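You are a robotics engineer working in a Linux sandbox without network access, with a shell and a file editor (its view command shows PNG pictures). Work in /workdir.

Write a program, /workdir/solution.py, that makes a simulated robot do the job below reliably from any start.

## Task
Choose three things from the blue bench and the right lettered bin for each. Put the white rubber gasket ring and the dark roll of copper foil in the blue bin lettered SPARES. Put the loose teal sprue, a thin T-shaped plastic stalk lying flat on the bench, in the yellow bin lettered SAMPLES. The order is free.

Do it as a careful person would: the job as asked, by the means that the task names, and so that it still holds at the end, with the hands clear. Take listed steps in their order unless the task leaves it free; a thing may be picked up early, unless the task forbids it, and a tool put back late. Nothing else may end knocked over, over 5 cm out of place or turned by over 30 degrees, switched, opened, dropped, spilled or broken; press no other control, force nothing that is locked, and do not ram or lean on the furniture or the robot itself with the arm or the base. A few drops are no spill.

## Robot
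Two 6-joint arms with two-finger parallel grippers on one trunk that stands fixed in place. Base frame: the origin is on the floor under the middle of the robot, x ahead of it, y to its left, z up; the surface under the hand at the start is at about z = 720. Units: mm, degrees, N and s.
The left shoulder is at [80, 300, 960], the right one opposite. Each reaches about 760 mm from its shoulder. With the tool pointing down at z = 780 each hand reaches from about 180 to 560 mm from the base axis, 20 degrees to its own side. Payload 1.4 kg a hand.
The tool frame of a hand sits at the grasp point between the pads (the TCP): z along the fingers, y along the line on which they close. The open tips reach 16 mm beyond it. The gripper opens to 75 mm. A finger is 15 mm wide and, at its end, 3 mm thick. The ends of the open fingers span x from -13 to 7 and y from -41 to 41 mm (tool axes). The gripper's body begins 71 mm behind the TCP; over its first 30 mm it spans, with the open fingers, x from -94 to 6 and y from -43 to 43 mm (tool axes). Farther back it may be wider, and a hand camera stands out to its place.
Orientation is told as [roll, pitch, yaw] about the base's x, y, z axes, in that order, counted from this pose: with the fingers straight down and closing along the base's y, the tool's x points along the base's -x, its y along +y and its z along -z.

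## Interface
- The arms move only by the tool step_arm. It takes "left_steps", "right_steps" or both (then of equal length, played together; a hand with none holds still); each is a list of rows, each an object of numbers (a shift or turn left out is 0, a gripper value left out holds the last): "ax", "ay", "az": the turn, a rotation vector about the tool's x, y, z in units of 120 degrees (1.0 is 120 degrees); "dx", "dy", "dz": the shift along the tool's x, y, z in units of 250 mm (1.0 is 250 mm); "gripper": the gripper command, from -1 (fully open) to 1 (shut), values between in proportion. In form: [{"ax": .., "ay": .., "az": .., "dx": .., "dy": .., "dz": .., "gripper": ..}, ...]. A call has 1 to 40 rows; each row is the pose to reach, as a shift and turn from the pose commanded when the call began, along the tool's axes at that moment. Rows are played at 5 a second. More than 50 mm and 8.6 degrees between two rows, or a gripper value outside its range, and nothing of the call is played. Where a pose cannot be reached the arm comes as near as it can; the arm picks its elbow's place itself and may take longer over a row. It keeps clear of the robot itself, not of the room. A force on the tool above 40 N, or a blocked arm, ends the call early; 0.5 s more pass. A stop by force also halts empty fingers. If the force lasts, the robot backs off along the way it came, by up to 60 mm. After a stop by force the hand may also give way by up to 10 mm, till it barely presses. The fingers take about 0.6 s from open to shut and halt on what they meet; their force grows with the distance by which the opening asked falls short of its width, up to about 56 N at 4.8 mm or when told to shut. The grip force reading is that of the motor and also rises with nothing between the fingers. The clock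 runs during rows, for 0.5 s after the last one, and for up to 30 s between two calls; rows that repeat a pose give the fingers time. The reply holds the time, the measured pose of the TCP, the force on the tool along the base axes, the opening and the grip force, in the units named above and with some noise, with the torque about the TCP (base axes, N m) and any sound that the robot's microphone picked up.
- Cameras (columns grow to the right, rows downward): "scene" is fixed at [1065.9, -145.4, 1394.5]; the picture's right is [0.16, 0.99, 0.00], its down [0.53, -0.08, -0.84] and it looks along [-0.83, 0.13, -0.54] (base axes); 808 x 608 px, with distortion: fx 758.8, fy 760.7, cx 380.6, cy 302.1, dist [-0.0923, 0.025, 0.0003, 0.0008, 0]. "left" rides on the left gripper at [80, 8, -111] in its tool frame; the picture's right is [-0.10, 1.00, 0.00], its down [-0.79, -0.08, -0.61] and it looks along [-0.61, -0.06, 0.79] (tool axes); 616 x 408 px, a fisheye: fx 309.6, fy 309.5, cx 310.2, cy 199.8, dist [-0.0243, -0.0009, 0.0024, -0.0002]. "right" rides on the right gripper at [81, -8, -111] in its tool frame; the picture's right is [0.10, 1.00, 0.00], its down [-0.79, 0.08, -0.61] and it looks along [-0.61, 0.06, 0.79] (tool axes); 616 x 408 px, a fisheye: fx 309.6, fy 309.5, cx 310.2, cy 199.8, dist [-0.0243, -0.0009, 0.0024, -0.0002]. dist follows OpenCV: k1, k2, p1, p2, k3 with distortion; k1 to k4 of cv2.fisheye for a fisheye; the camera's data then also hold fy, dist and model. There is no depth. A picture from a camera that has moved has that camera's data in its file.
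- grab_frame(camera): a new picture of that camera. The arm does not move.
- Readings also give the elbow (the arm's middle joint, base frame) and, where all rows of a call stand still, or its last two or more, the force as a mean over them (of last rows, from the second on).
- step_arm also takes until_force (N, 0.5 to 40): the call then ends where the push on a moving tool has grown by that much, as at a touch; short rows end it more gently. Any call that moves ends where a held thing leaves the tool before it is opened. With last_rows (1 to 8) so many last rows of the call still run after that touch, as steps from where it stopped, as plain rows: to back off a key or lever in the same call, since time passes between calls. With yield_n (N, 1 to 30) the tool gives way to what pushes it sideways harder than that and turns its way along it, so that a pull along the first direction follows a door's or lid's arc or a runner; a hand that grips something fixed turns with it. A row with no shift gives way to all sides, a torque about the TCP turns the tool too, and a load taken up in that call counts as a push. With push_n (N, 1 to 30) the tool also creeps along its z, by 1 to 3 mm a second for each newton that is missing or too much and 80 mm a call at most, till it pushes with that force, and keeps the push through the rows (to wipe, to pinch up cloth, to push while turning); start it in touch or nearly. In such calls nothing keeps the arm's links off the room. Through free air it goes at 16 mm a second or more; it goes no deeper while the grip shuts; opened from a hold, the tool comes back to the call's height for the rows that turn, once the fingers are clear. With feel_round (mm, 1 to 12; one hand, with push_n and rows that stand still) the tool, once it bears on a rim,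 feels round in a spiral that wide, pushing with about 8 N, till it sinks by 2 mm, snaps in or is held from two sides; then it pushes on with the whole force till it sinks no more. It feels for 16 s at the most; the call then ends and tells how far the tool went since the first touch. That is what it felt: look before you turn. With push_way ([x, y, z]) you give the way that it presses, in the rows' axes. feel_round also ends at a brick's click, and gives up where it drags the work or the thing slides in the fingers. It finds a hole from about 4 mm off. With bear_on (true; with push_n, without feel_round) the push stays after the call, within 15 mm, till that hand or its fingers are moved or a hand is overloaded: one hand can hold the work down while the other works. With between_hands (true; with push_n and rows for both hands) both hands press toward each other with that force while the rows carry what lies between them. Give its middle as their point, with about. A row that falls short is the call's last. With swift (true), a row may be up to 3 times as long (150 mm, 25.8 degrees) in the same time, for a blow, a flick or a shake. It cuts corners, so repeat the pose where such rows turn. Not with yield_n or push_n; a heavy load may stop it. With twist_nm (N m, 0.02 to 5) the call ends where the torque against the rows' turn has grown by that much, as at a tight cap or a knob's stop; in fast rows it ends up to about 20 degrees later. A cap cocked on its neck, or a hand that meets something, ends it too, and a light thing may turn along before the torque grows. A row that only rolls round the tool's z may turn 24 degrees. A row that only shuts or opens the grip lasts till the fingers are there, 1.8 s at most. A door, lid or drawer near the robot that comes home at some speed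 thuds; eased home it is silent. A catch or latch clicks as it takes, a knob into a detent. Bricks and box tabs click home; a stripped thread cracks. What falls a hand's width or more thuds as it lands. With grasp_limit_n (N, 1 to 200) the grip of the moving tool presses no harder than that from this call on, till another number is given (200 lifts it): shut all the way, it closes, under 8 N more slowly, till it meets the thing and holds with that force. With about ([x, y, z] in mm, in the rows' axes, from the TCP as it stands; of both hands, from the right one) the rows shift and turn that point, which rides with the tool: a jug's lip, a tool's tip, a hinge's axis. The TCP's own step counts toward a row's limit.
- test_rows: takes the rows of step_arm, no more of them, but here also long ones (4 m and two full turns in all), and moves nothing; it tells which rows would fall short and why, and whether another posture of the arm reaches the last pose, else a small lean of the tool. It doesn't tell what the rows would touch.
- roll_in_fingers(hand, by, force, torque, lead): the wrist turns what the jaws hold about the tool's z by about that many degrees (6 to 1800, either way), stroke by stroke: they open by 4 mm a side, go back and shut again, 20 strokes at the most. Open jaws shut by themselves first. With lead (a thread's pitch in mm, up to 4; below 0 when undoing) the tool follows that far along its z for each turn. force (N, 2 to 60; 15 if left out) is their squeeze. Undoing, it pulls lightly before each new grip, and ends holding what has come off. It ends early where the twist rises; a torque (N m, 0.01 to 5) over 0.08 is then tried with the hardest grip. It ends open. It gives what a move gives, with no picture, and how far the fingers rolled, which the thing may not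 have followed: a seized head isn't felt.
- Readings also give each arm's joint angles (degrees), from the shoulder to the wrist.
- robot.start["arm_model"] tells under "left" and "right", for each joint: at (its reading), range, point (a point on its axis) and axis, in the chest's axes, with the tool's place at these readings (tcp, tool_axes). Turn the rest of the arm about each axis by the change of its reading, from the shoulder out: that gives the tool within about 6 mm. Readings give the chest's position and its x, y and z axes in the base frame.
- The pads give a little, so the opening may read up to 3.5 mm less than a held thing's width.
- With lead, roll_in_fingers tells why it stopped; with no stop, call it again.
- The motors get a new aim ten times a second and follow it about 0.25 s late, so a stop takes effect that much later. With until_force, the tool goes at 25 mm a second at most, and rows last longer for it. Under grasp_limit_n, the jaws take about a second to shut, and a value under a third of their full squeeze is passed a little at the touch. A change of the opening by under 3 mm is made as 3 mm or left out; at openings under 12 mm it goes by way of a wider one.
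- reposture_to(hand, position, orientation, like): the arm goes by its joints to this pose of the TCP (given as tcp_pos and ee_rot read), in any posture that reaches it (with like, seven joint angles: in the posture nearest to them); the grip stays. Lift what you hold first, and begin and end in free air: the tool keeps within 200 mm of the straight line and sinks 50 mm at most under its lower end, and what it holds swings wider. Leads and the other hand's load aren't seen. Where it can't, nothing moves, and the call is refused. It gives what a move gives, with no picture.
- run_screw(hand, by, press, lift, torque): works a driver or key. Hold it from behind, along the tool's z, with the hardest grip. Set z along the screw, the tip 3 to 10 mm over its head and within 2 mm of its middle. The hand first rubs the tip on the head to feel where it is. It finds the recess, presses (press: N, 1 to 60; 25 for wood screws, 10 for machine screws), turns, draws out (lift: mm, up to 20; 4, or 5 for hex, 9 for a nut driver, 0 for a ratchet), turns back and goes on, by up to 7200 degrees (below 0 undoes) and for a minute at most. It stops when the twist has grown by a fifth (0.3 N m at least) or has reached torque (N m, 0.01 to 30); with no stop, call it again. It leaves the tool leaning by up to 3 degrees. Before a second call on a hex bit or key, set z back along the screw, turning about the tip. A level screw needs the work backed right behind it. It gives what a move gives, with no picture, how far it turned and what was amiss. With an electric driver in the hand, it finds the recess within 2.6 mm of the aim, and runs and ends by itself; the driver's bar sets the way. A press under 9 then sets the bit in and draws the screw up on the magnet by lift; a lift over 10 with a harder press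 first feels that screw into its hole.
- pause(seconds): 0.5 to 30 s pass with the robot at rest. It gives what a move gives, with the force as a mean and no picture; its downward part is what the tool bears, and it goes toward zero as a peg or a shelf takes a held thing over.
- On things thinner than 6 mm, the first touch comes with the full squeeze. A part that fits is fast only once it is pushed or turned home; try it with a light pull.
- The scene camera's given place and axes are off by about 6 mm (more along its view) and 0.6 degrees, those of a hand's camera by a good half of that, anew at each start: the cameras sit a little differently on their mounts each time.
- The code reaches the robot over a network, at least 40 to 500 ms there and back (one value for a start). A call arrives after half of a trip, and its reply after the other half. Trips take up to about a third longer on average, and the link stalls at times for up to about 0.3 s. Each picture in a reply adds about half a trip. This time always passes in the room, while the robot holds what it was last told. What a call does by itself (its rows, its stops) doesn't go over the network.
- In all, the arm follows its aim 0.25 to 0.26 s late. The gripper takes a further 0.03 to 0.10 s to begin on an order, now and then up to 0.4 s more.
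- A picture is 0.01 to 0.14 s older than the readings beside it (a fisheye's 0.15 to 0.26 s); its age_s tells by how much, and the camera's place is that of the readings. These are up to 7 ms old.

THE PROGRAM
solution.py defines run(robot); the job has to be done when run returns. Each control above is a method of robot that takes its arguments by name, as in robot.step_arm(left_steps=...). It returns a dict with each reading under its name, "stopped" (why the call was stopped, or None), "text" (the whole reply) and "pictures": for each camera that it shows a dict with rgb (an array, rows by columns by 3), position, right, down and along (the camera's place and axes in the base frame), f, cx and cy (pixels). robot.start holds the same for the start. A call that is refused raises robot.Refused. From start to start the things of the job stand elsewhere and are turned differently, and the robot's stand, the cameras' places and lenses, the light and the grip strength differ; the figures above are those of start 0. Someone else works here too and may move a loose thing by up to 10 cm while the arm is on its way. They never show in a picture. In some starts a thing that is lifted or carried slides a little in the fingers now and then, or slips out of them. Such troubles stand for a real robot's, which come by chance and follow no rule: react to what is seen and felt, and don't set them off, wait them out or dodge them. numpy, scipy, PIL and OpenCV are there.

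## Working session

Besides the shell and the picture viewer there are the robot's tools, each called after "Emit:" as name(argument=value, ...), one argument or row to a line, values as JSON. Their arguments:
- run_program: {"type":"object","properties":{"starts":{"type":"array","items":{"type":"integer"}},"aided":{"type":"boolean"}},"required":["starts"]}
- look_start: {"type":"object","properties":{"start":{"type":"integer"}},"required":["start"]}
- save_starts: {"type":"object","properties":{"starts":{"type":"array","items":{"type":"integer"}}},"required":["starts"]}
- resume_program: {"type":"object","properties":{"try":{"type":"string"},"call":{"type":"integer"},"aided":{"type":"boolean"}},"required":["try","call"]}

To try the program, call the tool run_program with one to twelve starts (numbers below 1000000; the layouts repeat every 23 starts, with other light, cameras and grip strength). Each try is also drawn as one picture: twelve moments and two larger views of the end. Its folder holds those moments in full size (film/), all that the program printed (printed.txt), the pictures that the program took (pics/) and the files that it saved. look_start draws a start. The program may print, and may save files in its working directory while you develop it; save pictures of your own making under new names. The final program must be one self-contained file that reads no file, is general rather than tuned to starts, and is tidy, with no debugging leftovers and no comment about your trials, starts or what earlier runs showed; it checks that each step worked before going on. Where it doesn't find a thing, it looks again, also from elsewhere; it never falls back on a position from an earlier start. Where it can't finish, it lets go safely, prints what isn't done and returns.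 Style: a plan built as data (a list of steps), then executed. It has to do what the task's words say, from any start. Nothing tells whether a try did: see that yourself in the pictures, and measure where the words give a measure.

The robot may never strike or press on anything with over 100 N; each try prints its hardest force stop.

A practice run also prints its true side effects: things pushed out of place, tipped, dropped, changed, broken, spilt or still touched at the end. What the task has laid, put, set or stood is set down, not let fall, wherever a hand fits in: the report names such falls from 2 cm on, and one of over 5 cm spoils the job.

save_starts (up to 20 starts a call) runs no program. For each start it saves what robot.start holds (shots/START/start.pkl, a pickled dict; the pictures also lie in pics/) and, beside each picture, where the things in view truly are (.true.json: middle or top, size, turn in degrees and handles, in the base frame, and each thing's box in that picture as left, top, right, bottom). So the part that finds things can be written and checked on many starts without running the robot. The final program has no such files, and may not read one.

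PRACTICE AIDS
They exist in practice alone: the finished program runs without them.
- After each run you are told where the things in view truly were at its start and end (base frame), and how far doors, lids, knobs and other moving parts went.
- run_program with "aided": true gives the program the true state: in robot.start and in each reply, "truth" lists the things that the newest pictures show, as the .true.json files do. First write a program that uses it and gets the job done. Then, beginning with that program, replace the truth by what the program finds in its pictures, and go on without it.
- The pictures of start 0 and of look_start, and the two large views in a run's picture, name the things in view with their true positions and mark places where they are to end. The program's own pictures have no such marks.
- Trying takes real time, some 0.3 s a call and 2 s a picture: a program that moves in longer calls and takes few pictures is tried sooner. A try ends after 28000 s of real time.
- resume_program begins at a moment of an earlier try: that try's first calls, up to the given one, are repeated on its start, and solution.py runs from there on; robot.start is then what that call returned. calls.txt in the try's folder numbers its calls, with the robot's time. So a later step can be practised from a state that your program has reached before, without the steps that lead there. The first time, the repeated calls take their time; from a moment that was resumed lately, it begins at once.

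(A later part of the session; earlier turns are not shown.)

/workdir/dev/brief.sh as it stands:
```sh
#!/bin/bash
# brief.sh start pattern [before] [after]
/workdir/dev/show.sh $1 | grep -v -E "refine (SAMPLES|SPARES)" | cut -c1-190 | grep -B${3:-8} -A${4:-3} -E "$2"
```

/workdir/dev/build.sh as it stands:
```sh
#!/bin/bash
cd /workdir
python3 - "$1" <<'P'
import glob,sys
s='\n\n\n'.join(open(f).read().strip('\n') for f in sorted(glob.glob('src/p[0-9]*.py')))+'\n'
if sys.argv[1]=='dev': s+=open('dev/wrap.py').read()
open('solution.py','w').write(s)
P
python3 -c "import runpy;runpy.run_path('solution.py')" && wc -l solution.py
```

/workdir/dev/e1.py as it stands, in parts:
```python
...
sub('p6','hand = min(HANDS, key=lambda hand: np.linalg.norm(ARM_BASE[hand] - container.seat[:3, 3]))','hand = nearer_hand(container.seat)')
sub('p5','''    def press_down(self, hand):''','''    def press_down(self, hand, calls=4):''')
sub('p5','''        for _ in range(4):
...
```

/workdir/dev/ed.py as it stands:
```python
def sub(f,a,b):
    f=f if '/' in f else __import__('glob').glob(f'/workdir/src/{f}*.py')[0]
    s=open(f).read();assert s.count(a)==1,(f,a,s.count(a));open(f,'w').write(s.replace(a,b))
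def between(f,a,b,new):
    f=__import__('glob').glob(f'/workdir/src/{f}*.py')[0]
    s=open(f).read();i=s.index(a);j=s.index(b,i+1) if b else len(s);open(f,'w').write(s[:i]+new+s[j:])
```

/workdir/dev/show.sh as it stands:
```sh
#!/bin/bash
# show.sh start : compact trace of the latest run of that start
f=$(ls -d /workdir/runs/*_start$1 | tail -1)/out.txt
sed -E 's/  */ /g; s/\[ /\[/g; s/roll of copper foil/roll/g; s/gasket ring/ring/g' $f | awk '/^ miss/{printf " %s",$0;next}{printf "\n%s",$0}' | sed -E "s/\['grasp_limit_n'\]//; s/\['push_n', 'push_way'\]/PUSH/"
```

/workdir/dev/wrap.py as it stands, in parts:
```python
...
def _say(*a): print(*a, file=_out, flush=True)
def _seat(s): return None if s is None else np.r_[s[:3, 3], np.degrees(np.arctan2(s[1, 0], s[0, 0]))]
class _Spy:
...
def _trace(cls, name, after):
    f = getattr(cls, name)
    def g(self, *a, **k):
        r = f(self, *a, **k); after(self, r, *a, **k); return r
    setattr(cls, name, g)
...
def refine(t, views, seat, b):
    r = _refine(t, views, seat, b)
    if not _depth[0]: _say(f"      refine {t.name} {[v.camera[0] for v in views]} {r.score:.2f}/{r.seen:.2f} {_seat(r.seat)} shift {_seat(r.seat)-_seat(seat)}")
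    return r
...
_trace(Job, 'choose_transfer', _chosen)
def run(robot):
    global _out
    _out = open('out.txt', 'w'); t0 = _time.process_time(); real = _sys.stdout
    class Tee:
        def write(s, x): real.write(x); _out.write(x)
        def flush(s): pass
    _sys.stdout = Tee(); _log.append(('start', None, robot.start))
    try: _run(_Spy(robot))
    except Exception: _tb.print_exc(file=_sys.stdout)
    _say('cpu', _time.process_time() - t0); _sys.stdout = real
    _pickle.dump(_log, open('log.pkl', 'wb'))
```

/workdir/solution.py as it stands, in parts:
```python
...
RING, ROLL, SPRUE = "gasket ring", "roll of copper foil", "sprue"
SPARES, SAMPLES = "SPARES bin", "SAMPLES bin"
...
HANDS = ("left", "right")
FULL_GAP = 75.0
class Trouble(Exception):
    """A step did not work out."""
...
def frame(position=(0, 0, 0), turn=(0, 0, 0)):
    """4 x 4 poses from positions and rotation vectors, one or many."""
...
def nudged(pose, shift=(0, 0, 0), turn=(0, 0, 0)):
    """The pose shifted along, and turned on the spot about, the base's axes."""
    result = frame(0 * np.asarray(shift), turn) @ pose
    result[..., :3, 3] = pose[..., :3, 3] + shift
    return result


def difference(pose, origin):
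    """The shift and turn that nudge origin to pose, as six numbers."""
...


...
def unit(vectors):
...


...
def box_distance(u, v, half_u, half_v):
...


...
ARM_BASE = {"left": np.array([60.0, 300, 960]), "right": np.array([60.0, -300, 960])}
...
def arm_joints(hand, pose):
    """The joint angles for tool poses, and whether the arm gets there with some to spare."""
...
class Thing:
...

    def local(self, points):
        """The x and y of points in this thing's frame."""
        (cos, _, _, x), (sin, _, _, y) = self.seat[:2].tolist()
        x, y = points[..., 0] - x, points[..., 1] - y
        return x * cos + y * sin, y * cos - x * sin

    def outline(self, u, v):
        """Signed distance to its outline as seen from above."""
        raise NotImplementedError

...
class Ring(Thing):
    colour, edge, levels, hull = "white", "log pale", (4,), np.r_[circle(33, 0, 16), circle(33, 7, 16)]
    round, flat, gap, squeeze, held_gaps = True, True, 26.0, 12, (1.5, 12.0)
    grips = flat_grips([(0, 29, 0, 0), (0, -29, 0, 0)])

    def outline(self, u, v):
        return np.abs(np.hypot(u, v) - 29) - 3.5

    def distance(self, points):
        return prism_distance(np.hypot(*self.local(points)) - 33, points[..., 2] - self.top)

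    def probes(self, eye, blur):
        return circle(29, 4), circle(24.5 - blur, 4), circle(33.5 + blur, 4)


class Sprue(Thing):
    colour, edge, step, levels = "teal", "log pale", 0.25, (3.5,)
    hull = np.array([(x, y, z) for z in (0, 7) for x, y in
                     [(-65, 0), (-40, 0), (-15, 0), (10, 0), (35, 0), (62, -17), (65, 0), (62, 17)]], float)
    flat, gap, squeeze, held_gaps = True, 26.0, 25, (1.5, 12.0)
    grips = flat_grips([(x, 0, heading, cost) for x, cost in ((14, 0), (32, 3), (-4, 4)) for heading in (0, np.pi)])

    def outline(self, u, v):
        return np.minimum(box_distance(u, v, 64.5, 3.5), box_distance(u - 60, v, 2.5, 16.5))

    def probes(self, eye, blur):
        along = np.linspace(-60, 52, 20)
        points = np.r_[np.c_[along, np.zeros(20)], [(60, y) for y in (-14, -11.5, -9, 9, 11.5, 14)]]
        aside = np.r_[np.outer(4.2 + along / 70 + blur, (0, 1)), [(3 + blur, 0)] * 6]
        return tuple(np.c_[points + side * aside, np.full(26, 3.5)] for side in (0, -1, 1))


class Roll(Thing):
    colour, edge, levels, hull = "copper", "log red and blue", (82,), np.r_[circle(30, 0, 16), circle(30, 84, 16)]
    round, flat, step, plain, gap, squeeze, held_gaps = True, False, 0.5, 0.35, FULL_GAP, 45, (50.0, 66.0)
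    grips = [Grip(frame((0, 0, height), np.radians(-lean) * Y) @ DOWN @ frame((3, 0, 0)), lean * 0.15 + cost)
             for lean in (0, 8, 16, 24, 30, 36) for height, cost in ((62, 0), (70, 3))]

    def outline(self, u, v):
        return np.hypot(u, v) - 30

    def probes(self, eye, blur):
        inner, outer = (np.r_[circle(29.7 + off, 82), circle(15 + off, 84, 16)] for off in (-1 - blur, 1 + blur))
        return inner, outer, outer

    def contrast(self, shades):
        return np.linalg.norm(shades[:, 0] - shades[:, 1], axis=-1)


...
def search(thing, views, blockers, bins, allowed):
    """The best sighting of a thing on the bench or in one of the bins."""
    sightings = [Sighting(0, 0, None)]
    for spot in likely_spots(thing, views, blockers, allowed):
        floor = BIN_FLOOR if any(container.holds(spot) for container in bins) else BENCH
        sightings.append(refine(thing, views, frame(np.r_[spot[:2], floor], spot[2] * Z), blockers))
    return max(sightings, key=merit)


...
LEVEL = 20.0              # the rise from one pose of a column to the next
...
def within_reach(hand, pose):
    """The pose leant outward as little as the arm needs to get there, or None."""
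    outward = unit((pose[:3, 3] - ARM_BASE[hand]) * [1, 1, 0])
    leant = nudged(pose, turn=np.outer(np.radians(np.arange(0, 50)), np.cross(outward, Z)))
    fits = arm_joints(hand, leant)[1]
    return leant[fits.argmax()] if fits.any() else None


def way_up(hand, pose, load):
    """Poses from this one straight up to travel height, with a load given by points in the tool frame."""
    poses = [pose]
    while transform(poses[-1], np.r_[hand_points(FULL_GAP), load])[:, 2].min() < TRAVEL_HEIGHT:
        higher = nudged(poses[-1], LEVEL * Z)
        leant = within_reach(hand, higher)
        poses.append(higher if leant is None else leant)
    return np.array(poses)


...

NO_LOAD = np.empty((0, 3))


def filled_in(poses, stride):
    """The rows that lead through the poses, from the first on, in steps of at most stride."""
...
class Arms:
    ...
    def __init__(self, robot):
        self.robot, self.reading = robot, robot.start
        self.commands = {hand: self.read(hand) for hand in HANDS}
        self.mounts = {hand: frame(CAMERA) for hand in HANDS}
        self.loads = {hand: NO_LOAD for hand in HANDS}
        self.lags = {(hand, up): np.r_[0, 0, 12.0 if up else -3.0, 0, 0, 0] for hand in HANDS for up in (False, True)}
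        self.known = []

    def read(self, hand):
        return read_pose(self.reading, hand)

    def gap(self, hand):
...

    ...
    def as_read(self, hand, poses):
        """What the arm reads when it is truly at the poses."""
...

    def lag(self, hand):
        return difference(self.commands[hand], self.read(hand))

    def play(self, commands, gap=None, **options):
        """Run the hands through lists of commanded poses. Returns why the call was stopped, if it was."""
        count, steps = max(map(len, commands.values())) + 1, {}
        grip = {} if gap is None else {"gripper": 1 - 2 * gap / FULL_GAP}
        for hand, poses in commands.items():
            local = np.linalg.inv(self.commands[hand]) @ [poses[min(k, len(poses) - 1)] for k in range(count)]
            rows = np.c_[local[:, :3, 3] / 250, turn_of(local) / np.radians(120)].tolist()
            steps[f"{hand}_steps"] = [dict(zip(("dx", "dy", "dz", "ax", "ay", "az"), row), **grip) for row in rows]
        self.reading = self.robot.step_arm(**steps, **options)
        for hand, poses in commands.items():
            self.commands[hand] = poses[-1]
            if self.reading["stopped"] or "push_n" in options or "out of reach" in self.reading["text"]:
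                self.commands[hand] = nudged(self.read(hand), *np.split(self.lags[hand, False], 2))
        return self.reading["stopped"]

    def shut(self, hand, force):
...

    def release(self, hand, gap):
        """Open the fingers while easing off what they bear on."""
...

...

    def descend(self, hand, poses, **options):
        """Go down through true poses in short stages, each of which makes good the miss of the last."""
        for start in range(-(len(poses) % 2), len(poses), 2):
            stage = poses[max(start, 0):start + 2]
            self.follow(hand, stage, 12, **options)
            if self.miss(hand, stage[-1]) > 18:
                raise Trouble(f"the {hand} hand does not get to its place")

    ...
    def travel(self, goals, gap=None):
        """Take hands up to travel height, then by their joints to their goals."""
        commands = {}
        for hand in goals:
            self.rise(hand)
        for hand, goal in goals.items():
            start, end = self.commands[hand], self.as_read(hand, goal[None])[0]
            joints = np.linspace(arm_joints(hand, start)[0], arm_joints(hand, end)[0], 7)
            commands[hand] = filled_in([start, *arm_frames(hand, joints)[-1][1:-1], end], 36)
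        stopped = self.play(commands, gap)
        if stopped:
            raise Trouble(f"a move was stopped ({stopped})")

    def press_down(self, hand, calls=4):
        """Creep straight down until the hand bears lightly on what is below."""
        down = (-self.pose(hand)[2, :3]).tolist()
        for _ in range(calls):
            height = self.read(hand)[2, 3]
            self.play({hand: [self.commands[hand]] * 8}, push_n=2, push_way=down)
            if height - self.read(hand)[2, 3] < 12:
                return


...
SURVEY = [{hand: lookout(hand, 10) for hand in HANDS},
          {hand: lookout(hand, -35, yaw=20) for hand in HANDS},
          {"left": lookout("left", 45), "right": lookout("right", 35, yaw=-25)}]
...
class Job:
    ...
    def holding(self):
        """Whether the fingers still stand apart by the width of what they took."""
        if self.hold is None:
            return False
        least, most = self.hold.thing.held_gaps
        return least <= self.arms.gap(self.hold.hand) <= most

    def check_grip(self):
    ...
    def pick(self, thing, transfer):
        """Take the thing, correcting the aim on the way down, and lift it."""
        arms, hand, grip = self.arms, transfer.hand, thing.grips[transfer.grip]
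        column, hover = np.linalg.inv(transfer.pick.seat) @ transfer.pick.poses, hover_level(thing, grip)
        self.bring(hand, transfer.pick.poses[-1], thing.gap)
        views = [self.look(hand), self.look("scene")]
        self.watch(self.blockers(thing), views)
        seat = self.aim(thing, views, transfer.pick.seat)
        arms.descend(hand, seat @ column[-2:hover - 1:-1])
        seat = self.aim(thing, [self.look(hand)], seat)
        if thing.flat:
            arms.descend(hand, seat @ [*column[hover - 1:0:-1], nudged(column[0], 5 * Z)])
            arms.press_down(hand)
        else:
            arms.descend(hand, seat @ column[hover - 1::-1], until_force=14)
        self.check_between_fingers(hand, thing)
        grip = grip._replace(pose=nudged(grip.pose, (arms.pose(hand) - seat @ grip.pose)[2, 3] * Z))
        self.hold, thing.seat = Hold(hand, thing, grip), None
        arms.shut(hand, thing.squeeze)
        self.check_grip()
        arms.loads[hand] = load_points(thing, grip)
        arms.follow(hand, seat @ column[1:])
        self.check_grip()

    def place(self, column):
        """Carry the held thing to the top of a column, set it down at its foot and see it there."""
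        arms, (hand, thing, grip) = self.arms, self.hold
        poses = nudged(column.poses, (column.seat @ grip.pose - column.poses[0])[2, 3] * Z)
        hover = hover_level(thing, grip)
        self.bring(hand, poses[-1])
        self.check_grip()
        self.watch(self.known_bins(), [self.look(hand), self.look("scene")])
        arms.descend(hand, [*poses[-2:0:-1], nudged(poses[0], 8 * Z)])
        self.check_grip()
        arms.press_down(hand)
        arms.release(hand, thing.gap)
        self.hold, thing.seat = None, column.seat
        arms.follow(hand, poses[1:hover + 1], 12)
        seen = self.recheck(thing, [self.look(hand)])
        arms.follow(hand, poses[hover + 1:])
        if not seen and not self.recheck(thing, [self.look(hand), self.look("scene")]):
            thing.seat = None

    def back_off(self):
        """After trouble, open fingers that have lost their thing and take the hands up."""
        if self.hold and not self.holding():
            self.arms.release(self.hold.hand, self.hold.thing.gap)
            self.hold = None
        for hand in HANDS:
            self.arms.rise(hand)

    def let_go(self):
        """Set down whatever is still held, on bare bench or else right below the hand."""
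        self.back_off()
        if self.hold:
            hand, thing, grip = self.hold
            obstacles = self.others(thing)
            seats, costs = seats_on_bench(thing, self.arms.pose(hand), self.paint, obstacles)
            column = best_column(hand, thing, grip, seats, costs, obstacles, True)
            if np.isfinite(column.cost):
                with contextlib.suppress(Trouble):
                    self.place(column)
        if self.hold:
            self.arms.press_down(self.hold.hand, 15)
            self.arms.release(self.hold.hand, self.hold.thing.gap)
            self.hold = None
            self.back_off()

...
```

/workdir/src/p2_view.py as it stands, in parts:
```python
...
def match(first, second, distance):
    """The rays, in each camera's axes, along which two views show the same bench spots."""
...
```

```bash
cd /workdir && for s in 202 203 204 205 206 207 208 209; do echo == $s; dev/show.sh $s | grep -E "PLAN|TRUTH (sample|spares)|^cpu" | cut -c1-150;  dev/show.sh $s | grep -E "TRUTH plastic" | tail -1; done
```

```text
== 202
 PLAN ring left cost 30 lean -10 tilt 0 from [52. 549.4 737.1] to [243.5 603.5 741.1] seat [264.1 623.9 724. -45.9]
 PLAN roll left cost 13 lean 24 tilt 0 from [301.4 322.3 780.8] to [317.7 550.5 784.8] seat [319.6 552.4 724. 44.1]
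 PLAN sprue left cost 23 lean 0 tilt 0 from [324.2 234.1 736. ] to [495. 90. 740.] seat [486.1 98. 724. -41.7]
 TRUTH sample bin [506.0, 103.0, 782.0] 48.0 0
cpu 69.402845555
 TRUTH plastic sprue [493.0, 100.0, 728.0] -132.0 90
== 203
 PLAN ring left cost 29 lean -10 tilt 0 from [328.1 394.1 737.1] to [514.6 212.5 741.1] seat [542.1 203.3 724. 72.2]
 PLAN roll left cost 12 lean 24 tilt 0 from [449.5 -3.3 780.8] to [557.5 292.9 784.8] seat [560.1 292.1 724. -17.8]
 PLAN sprue right cost 11 lean 0 tilt 0 from [323.9 -65.9 736. ] to [456.3 -302.9 740. ] seat [456.3 -296.9 724. 90.4]
cpu 68.559791612
 TRUTH plastic sprue [461.0, -302.0, 728.0] 0.0 90
== 204
 PLAN ring left cost 28 lean -10 tilt 0 from [393.4 392.7 737.1] to [425.9 184.9 741.1] seat [438.6 158.8 724. 26.5]
 TRUTH spares bin [488.0, 201.0, 782.0] -62.0 0
 PLAN roll left cost 17 lean 24 tilt 0 from [488.4 11.2 780.8] to [513.5 210.4 784.8] seat [514.7 207.9 724. -63.5]
 PLAN sprue right cost 10 lean 0 tilt 0 from [381.5 -68. 736. ] to [483.4 -313. 740. ] seat [485.3 -307.3 724. 71.9]
cpu 63.854249023
 TRUTH plastic sprue [485.0, -309.0, 727.0] -18.0 90
== 205
 PLAN ring left cost 31 lean -10 tilt 0 from [369.5 379.7 737.1] to [467.6 236.4 741.1] seat [440.4 246.5 724. -109.7]
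 PLAN roll left cost 14 lean 24 tilt 0 from [500. -22. 780.8] to [435.7 152.5 784.8] seat [438.3 151.6 724. -19.7]
 PLAN sprue right cost 12 lean 0 tilt 0 from [371.7 -68.4 736. ] to [473.6 -315.4 740. ] seat [471.9 -309.6 724. 106.3]
 TRUTH sample bin [486.0, -297.0, 782.0] 17.0 0
cpu 61.690396946999996
 TRUTH plastic sprue [494.0, -309.0, 727.0] 17.0 90
== 206
 PLAN ring left cost 30 lean -10 tilt 0 from [386.5 384.3 737.1] to [533.1 214.6 741.1] seat [561.1 207.1 724. 75.5]
 TRUTH spares bin [558.0, 262.0, 782.0] 166.0 0
 PLAN roll left cost 11 lean 24 tilt 0 from [444.8 11.6 780.8] to [571.2 297.5 784.8] seat [573.9 296.8 724. -14.5]
 PLAN roll left cost 12 lean 24 tilt 0 from [517.8 38.1 780.8] to [571.2 297.5 784.8] seat [573.9 296.8 724. -14.5]
 PLAN sprue right cost 21 lean 0 tilt 0 from [404.7 -67.5 736. ] to [477.9 -246.1 740. ] seat [466.6 -242.2 724. -19.1]
 TRUTH sample bin [475.0, -239.0, 782.0] 71.0 0
cpu 73.66857586399999
 TRUTH plastic sprue [460.0, -248.0, 727.0] -110.0 90
== 207
 PLAN ring left cost 26 lean -20 tilt 0 from [349.6 394. 737.8] to [416.3 214.5 741.8] seat [406. 187.3 724. -15.6]
 TRUTH spares bin [455.0, 197.0, 782.0] 90.0 0
 PLAN roll left cost 18 lean 30 tilt 0 from [483.7 -73.4 780.5] to [495.3 188.9 784.5] seat [496. 186.3 724. -75.6]
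 PLAN sprue right cost 8 lean 10 tilt 0 from [348.3 -68.8 736.5] to [408.5 -253.7 740.5] seat [398.9 -251.8 724. -11.1]
cpu 66.35515437000001
 TRUTH plastic sprue [400.0, -248.0, 727.0] -101.0 90
== 208
 PLAN ring left cost 37 lean -10 tilt -12 from [432.9 308. 737.6] to [583.6 115.8 741.6] seat [557.4 113.6 724. 94.2]
 PLAN roll left cost 22 lean 30 tilt 0 from [393.6 -34.6 788.5] to [579. 194.8 792.5] seat [581.5 195.6 724. 19.2]
 PLAN sprue right cost 9 lean 10 tilt 0 from [403.7 -117.4 736.5] to [500.7 -353.2 740.5] seat [498.1 -343.8 724. -74.7]
cpu 59.209176643999996
 TRUTH plastic sprue [493.0, -339.0, 728.0] -165.0 89
== 209
 PLAN ring left cost 28 lean -10 tilt 0 from [448.7 394.9 737.1] to [515.6 206.1 741.1] seat [486.9 210.2 724. -97.6]
 PLAN ring left cost 30 lean 0 tilt 0 from [446.4 397.5 736. ] to [518.6 228.2 740. ] seat [489.6 230. 724. -97.6]
 PLAN roll right cost 44 lean 36 tilt 0 from [567.5 -75.4 788.2] to [513.8 124.7 792.2] seat [516. 125.6 724. 22.4]
 PLAN sprue right cost 9 lean 10 tilt 0 from [456.3 -67.8 736.5] to [529.4 -307.6 740.5] seat [523.9 -299.6 724. -55.4]
 TRUTH sample bin [519.0, -311.0, 782.0] -147.0 0
cpu 70.520388978
 TRUTH plastic sprue [510.0, -306.0, 728.0] -146.0 90
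```

```bash
cd /workdir && for s in 204 205 206; do echo == $s; dev/brief.sh $s "TRUTH (sample|spares)" 4 3 | grep -v "TRUTH \(ring\|plastic\)"; done
```

```text
== 204
 32 90.2 l n 3 at[426.6 183.5 749.2] lag[-3.2 1.4 -0.3 0.3 0.6 0. ] F[0.8, 0.1, 1.0] w4.4 g9.4   miss [0.7 -1.4 1.2 -0.2 -0.1 -0.1]
 33 93.1 l n 8 at[425.7 183.7 740. ] lag[-3.2 1.4 -0.3 0.3 0.6 0. ] F[-1.7, 0.9, 4.1] w4.4 g9.6 PUSH 
 TRUTH spares bin [488.0, 201.0, 782.0] -62.0 0
 34 95.1 l n 4 at[424.1 184.6 740.6] lag[-1.6 0.5 3.2 -0.1 0.2 0.2] F[1.6, 0.3, 2.9] w26.5 g0.1 26.0  
 35 97.2 l n 5 at[424.9 185.8 776.8] lag[3.5 0.6 17.3 0.1 -0.8 0.2] F[-0.1, -0.2, -2.0] w26.5 g0.1   miss [-1. 0.9 -3.2 0.3 -0.3 -0.1]
 36 view left ok surprise at tcp [0. 0.6 0.2 0.1 0. 0. ]
== 205
 80 174.6 r n 3 at[473.9 -315.4 748.1] lag[-1.9 -0.2 -0.6 0.1 0.7 0.1] F[-2.1, 0.0, 2.8] w5.8 g24.7   miss [0.4 -0. 0.2 0. -0. 0.2]
 81 177.0 r n 8 at[473.6 -315.4 738.4] lag[-1.9 -0.2 -0.6 0.1 0.7 0.1] F[-4.6, 0.1, 4.4] w5.8 g24.6 PUSH 
 TRUTH sample bin [486.0, -297.0, 782.0] 17.0 0
 82 178.6 r n 4 at[471.1 -316.1 738.9] lag[0.6 0.5 3.2 0.3 0. 0.3] F[-4.7, -0.9, 3.7] w25.6 g0.1 26.0  
 83 180.5 r n 5 at[472.4 -314.8 774.7] lag[4.6 0.3 18.4 0.3 -0.7 -0. ] F[0.6, 0.0, -2.4] w25.7 g0.1   miss [-1.2 0.6 -5.3 -0.1 -0.3 0.1]
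 84 view right UNMATCHED surprise at tcp [0. 0. 0. 0. 0. 0.]
== 206
 33 86.4 l n 4 at[531.8 213.9 744.7] lag[-2. 0. -1.7 0.2 0. -0.1] F[-5.8, 0.4, 1.3] w3.2 g20.2   miss [-1.3 -0.7 -2.1 -0.1 0.8 0.1]
 34 89.1 l n 8 at[532.8 213.5 736.7] lag[-2. 0. -1.7 0.2 0. -0.1] F[-5.8, 1.8, 5.5] w3.2 g20.2 PUSH 
 TRUTH spares bin [558.0, 262.0, 782.0] 166.0 0
 35 90.9 l n 4 at[531.2 213.3 737.1] lag[-0.4 0.2 1.8 0.3 -0.4 0. ] F[-2.3, 0.0, 3.8] w26.3 g0.1 26.0  
 36 93.0 l n 5 at[530.2 215.4 768.3] lag[4.2 2. 22.6 0.2 -1.7 -0.2] F[0.1, -0.1, -2.0] w26.3 g0.0   miss [-2.9 0.7 -10.5 0.1 0.5 0.1]
 37 view left UNMATCHED surprise at tcp [0. 0. 0. 0. 0. 0.]
--
104 234.7 r n 4 at[478.9 -246. 748. ] lag[-1.6 2.3 0.2 0.5 0.6 0.3] F[0.9, -0.4, 1.5] w5.8 g23.2   miss [0.9 0.1 0.9 -0.2 0.2 -0.1]
105 237.4 r n 8 at[479. -246.3 738.1] lag[-1.6 2.3 0.2 0.5 0.6 0.3] F[0.2, 0.1, 4.3] w5.8 g22.9 PUSH 
 TRUTH sample bin [475.0, -239.0, 782.0] 71.0 0
106 239.2 r n 4 at[480. -243.3 738.8] lag[-2.6 -0.7 3.6 -0.6 0.9 0.1] F[3.5, 1.3, 2.1] w25.7 g0.0 26.0  
107 241.2 r n 5 at[474.2 -243.6 774.8] lag[8.1 0.4 20.5 -0.2 -1.3 0.1] F[-0.4, -0.2, -1.5] w25.7 g0.1   miss [-3.7 2.5 -4.3 0.8 0.2 -0. ]
108 view right ok surprise at tcp [-1. -0.5 -0.2 -0.1 0.2 -0.2]
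```

```bash
cd /workdir && cat > dev/t31.py <<'E'
# lag changes at reversals, in (outward, tangent, z, turn about out, turn about tangent, z)
import glob,re,numpy as np,collections,sys
np.set_printoptions(precision=1,suppress=True,linewidth=200)
D=collections.defaultdict(list)
for f in sorted(glob.glob(f'/workdir/runs/{sys.argv[1]}*/out.txt')):
    last={}
    for line in open(f):
        m=re.match(r'\s*(\d+)\s+[\d.]+ ([lr]) n\s*(\d+) at\[(.*?)\] lag\[(.*?)\] F\[.*?\] w([\d.]+) g([\d.]+)',line)
        if not m: continue
        h=m[2];p=np.array(m[4].split(),float);lag=np.array(m[5].split(),float);w=float(m[6]);g=float(m[7])
        load='roll' if w>50 and g>10 else 'flat' if w>1 and g>5 else 'none'
        if h in last:
            p0,lag0,load0,dir0,ref=last[h]
            dz=p[2]-p0[2]; lat=np.linalg.norm((p-p0)[:2])
            d='travel' if lat>25 else 'up' if dz>12 else 'down' if dz<-12 and 'push' not in line else None
            if d:
                o=p[:2]-[60,300 if h=='l' else -300];r=np.linalg.norm(o);o/=r;R=np.array([[o[0],o[1],0],[-o[1],o[0],0],[0,0,1]])
                c=lag-ref[0];D[ref[2],ref[1],d,load].append(np.r_[R@c[:3],R@c[3:],r])
                last[h]=(p,lag,load,d,(lag,load,d))
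            else: last[h]=(p,lag,load,dir0,ref)
        else: last[h]=(p,lag,load,'travel',(lag,load,'travel'))
for k in sorted(D):
    a=np.array(D[k])
    if len(a)>2: print(k,len(a),a.mean(0),'sd',a.std(0))
E
python3 dev/t31.py 007
```

```text
('down', 'flat', 'down', 'flat') 50 [ -0.4   0.4  -0.2   0.1  -0.    0.  434.1] sd [ 1.   0.6  1.2  0.1  0.2  0.1 55.2]
('down', 'flat', 'up', 'none') 16 [  7.    0.1  20.3  -0.   -1.6   0.1 427. ] sd [ 1.2  2.   3.6  0.4  0.3  0.2 51.9]
('down', 'none', 'down', 'none') 79 [ -0.5   0.2  -0.4   0.1   0.1   0.  403.5] sd [ 0.8  0.7  1.7  0.1  0.3  0.2 95.1]
('down', 'none', 'up', 'flat') 16 [  5.    0.4  16.5  -0.1  -1.6  -0.  351.1] sd [ 1.6  1.2  3.2  0.4  0.3  0.2 55. ]
('down', 'none', 'up', 'roll') 8 [  8.   -1.   23.6  -0.1  -3.3   0.1 485.6] sd [ 1.   1.   6.1  0.2  0.7  0.1 98.6]
('down', 'roll', 'down', 'roll') 28 [ -0.   -0.   -1.5  -0.    0.2   0.  484. ] sd [ 1.7  0.8  5.   0.1  0.6  0.1 70.4]
('down', 'roll', 'up', 'none') 8 [ -0.8  -0.3  15.3  -0.   -0.4   0.1 480.6] sd [ 2.   1.4  2.6  0.4  0.4  0.2 75.2]
('down', 'roll', 'up', 'roll') 4 [ -2.1  -1.6  -8.2  -0.3   1.4   0.2 506.3] sd [ 1.3  0.6  0.5  0.2  0.   0.1 12.9]
('travel', 'flat', 'down', 'flat') 16 [ -1.9  -0.1  -3.4  -0.1   0.5  -0.  429.5] sd [ 1.7  1.3  2.5  0.2  0.4  0.3 52.8]
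('travel', 'none', 'down', 'none') 26 [ -1.8   0.2  -3.   -0.1   0.4   0.  403.1] sd [ 2.5  1.1  3.2  0.2  0.6  0.2 94.1]
('travel', 'none', 'travel', 'none') 100 [  0.1  -0.1  -1.2  -0.1   0.2  -0.  308.7] sd [ 3.4  1.9  3.1  0.3  0.4  0.4 86. ]
('travel', 'roll', 'down', 'roll') 8 [ -0.2   0.9  -3.7   0.1   0.4   0.1 472.8] sd [ 2.1  1.   6.5  0.2  0.9  0.2 74. ]
('up', 'flat', 'travel', 'flat') 16 [ -0.9  -2.1  -8.5  -0.4   1.1  -0.1 428.6] sd [ 2.2  1.3  2.8  0.3  0.3  0.4 52.9]
('up', 'none', 'travel', 'none') 26 [ -2.5  -0.   -6.9   0.1   0.6  -0.  329.9] sd [  2.1   1.9   4.2   0.5   0.7   0.4 114.3]
('up', 'none', 'up', 'none') 24 [ -2.9  -0.3  -2.   -0.    0.2  -0.  449.4] sd [ 1.4  1.3  4.3  0.3  0.5  0.1 66.3]
('up', 'roll', 'down', 'roll') 4 [  0.8   0.6   4.5   0.2  -1.1  -0.1 508.2] sd [ 1.   0.7  2.8  0.3  0.3  0.1 11.3]
('up', 'roll', 'travel', 'roll') 8 [  1.8   1.4  -1.    0.7  -0.2  -0.3 473.2] sd [ 1.7  2.   6.5  0.7  0.7  0.5 75.9]
('up', 'roll', 'up', 'roll') 4 [ -1.8   0.   -7.5  -0.1   0.8   0.  519.9] sd [ 0.2  0.5  5.4  0.   0.7  0.1 37.7]
```

```bash
cd /workdir && cat > dev/e2.py <<'E'
import sys;sys.path.insert(0,'dev')
from ed import *
sub('p5','''NO_LOAD = np.empty((0, 3))
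''','''NO_LOAD = np.empty((0, 3))
SINKING, LEVEL_MOVE, EASED, RISING = 0.0, 4.0, 12.0, 17.0  # how far joint friction holds a hand back, in mm
''')
sub('p5','''        self.lags = {(hand, up): np.r_[0, 0, 12.0 if up else -3.0, 0, 0, 0] for hand in HANDS for up in (False, True)}
''','''        self.drags = {hand: LEVEL_MOVE for hand in HANDS}
''')
sub('p5','''        return difference(self.commands[hand], self.read(hand))
''','''        return difference(self.commands[hand], self.read(hand))

    def aims(self, hand, path, drag):
        """The commands for a path as read: ahead of it by the arm's lag, and by the change of its drag."""
        outward = unit((self.read(hand)[:3, 3] - ARM_BASE[hand]) * [1, 1, 0])
        give = np.r_[Z + outward / 3, 0.0016 * np.cross(outward, Z)]
        lag = self.lag(hand) + (drag - self.drags[hand]) * give
        self.drags[hand] = drag
        return nudged(path, *np.split(lag, 2))
''')
between('p5','        self.reading = self.robot.step_arm','    def descend','''        lags = {hand: self.lag(hand) for hand in commands}
        self.reading = self.robot.step_arm(**steps, **options)
        cut_short = self.reading["stopped"] or "push_n" in options or "out of reach" in self.reading["text"]
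        for hand, poses in commands.items():
            self.commands[hand] = nudged(self.read(hand), *np.split(lags[hand], 2)) if cut_short else poses[-1]
        return self.reading["stopped"]

    def grip(self, hand, gap, force=200):
        """Open or shut the fingers on the spot."""
        self.play({hand: [self.commands[hand]] * (3 if gap > 12 else 7)}, gap, grasp_limit_n=force)

    def ease_off(self, hand):
        """Stop bearing on what is below, so that the fingers do not drag it as they open."""
        self.play({hand: self.aims(hand, self.read(hand)[None], EASED)})

    def follow(self, hand, poses, stride=15, **options):
        """Go up or down through true poses."""
        path = self.as_read(hand, np.array(poses))
        aims = self.aims(hand, path, RISING if path[-1, 2, 3] > self.read(hand)[2, 3] else SINKING)
        stopped = self.play({hand: filled_in([self.commands[hand], *aims], stride)}, **options)
        if stopped:
            raise Trouble(f"the {hand} hand was stopped ({stopped})")

''')
sub('p5','self.follow(hand, stage, 12, **options)','self.follow(hand, stage, 8, **options)')
sub('p5','stage[-1]) > 18','stage[-1]) > 22')
sub('p5','''            start, end = self.commands[hand], self.as_read(hand, goal[None])[0]
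''','''            start, self.drags[hand] = self.commands[hand], LEVEL_MOVE
            end = within_reach(hand, nudged(self.as_read(hand, goal[None])[0], max(self.lag(hand)[2], 0) * Z))
''')
sub('p5','''        leant = within_reach(hand, higher)
''','') if False else None
sub('p4','''    """The pose leant outward as little as the arm needs to get there, or None."""''','''    """The pose leant outward as little as the arm needs to get there, or as it is if that does not help."""''')
sub('p4','''    fits = arm_joints(hand, leant)[1]
    return leant[fits.argmax()] if fits.any() else None
''','''    return leant[arm_joints(hand, leant)[1].argmax()]
''')
sub('p4','''        higher = nudged(poses[-1], LEVEL * Z)
        leant = within_reach(hand, higher)
        poses.append(higher if leant is None else leant)
''','''        poses.append(within_reach(hand, nudged(poses[-1], LEVEL * Z)))
''')
sub('p6','''        arms.shut(hand, thing.squeeze)''','''        arms.grip(hand, thing.pinch, thing.squeeze)''')
sub('p6','''        arms.press_down(hand)
        arms.release(hand, thing.gap)
        self.hold, thing.seat = None, column.seat
''','''        self.set_down()
        thing.seat = column.seat
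''')
sub('p6','''    def place(self, column):''','''    def release(self):
        hand, thing, _ = self.hold
        self.arms.grip(hand, thing.gap)
        self.arms.loads[hand], self.hold = NO_LOAD, None

    def set_down(self):
        self.arms.press_down(self.hold.hand)
        if self.hold.thing.flat:
            self.arms.ease_off(self.hold.hand)
        self.release()

    def place(self, column):''')
sub('p6','''            self.arms.release(self.hold.hand, self.hold.thing.gap)
            self.hold = None
        for hand''','''            self.release()
        for hand''')
sub('p6','''            self.arms.press_down(self.hold.hand, 15)
            self.arms.release(self.hold.hand, self.hold.thing.gap)
            self.hold = None
''','''            self.set_down()
''')
sub('p5','''    def press_down(self, hand, calls=4):''','''    def press_down(self, hand):''')
sub('p5','''range(calls):''','''range(15):''')
sub('p6','''        least, most = self.hold.thing.held_gaps
        return least <= self.arms.gap(self.hold.hand) <= most
''','''        hand, (least, most) = self.hold.hand, self.hold.thing.held_gaps
        return least <= self.arms.gap(hand) <= most and self.arms.reading[f"{hand}_grip_force"] > 3
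''')
sub('p6','"""Whether the fingers still stand apart by the width of what they took."""','"""Whether the fingers still press on something as wide as what they took."""')
sub('p3','''    round, flat, gap, squeeze, held_gaps = True, True, 26.0, 12, (1.5, 12.0)''','''    round, flat, gap, pinch, squeeze, held_gaps = True, True, 26.0, 2.5, 14, (2.0, 12.0)''')
sub('p3','''    flat, gap, squeeze, held_gaps = True, 26.0, 25, (1.5, 12.0)''','''    flat, gap, pinch, squeeze, held_gaps = True, 26.0, 0.0, 25, (1.5, 12.0)''')
sub('p3','''    round, flat, step, plain, gap, squeeze, held_gaps = True, False, 0.5, 0.35, FULL_GAP, 45, (50.0, 66.0)''','''    round, flat, step, plain, gap, pinch, squeeze, held_gaps = True, False, 0.5, 0.35, FULL_GAP, 0.0, 45, (50.0, 66.0)''')
sub('p3','''    def local(self, points):''','''    def could_be_at(self, seat):
        return True

    def local(self, points):''')
sub('p3','''    def outline(self, u, v):
        return box_distance(u, v, 117.5, 75)
''','''    def could_be_at(self, seat):
        """Its ends look much alike, so a bin that seems to have turned right round has not."""
        return self.seat is None or self.seat[:3, 0] @ seat[:3, 0] > 0

    def outline(self, u, v):
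        return box_distance(u, v, 117.5, 75)
''')
sub('p3','''        sightings.append(refine(thing, views, frame(np.r_[spot[:2], floor], spot[2] * Z), blockers))
''','''        seat = frame(np.r_[spot[:2], floor], spot[2] * Z)
        if thing.could_be_at(seat):
            sightings.append(refine(thing, views, seat, blockers))
''')
sub('dev/wrap.py','''def run(robot):
''','''def _surveyed(s, r):
    T = s.robot.truth
    for n, k in ((SAMPLES, 'sample bin'), (SPARES, 'spares bin'), (ROLL, ROLL), (RING, RING), (SPRUE, 'plastic sprue')):
        t = s.things[n]
        if k in T and t.seat is not None:
            _say('   SURVEY', n, _seat(t.seat)[:2] - T[k]['centre'][:2], '' if t.round else round((_seat(t.seat)[3] - T[k]['yaw'] - 90 + 180) % 360 - 180, 1))
_trace(Job, 'survey', _surveyed)
def run(robot):
''')
E
python3 dev/e2.py && dev/build.sh dev && grep -n "within_reach" solution.py
```

```text
1438 solution.py
807:def within_reach(hand, pose):
818:        poses.append(within_reach(hand, nudged(poses[-1], LEVEL * Z)))
925:    return within_reach(hand, frame(position, side * (azimuth + yaw) * Z) @ DOWN)
1028:            end = within_reach(hand, nudged(self.as_read(hand, goal[None])[0], max(self.lag(hand)[2], 0) * Z))
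```

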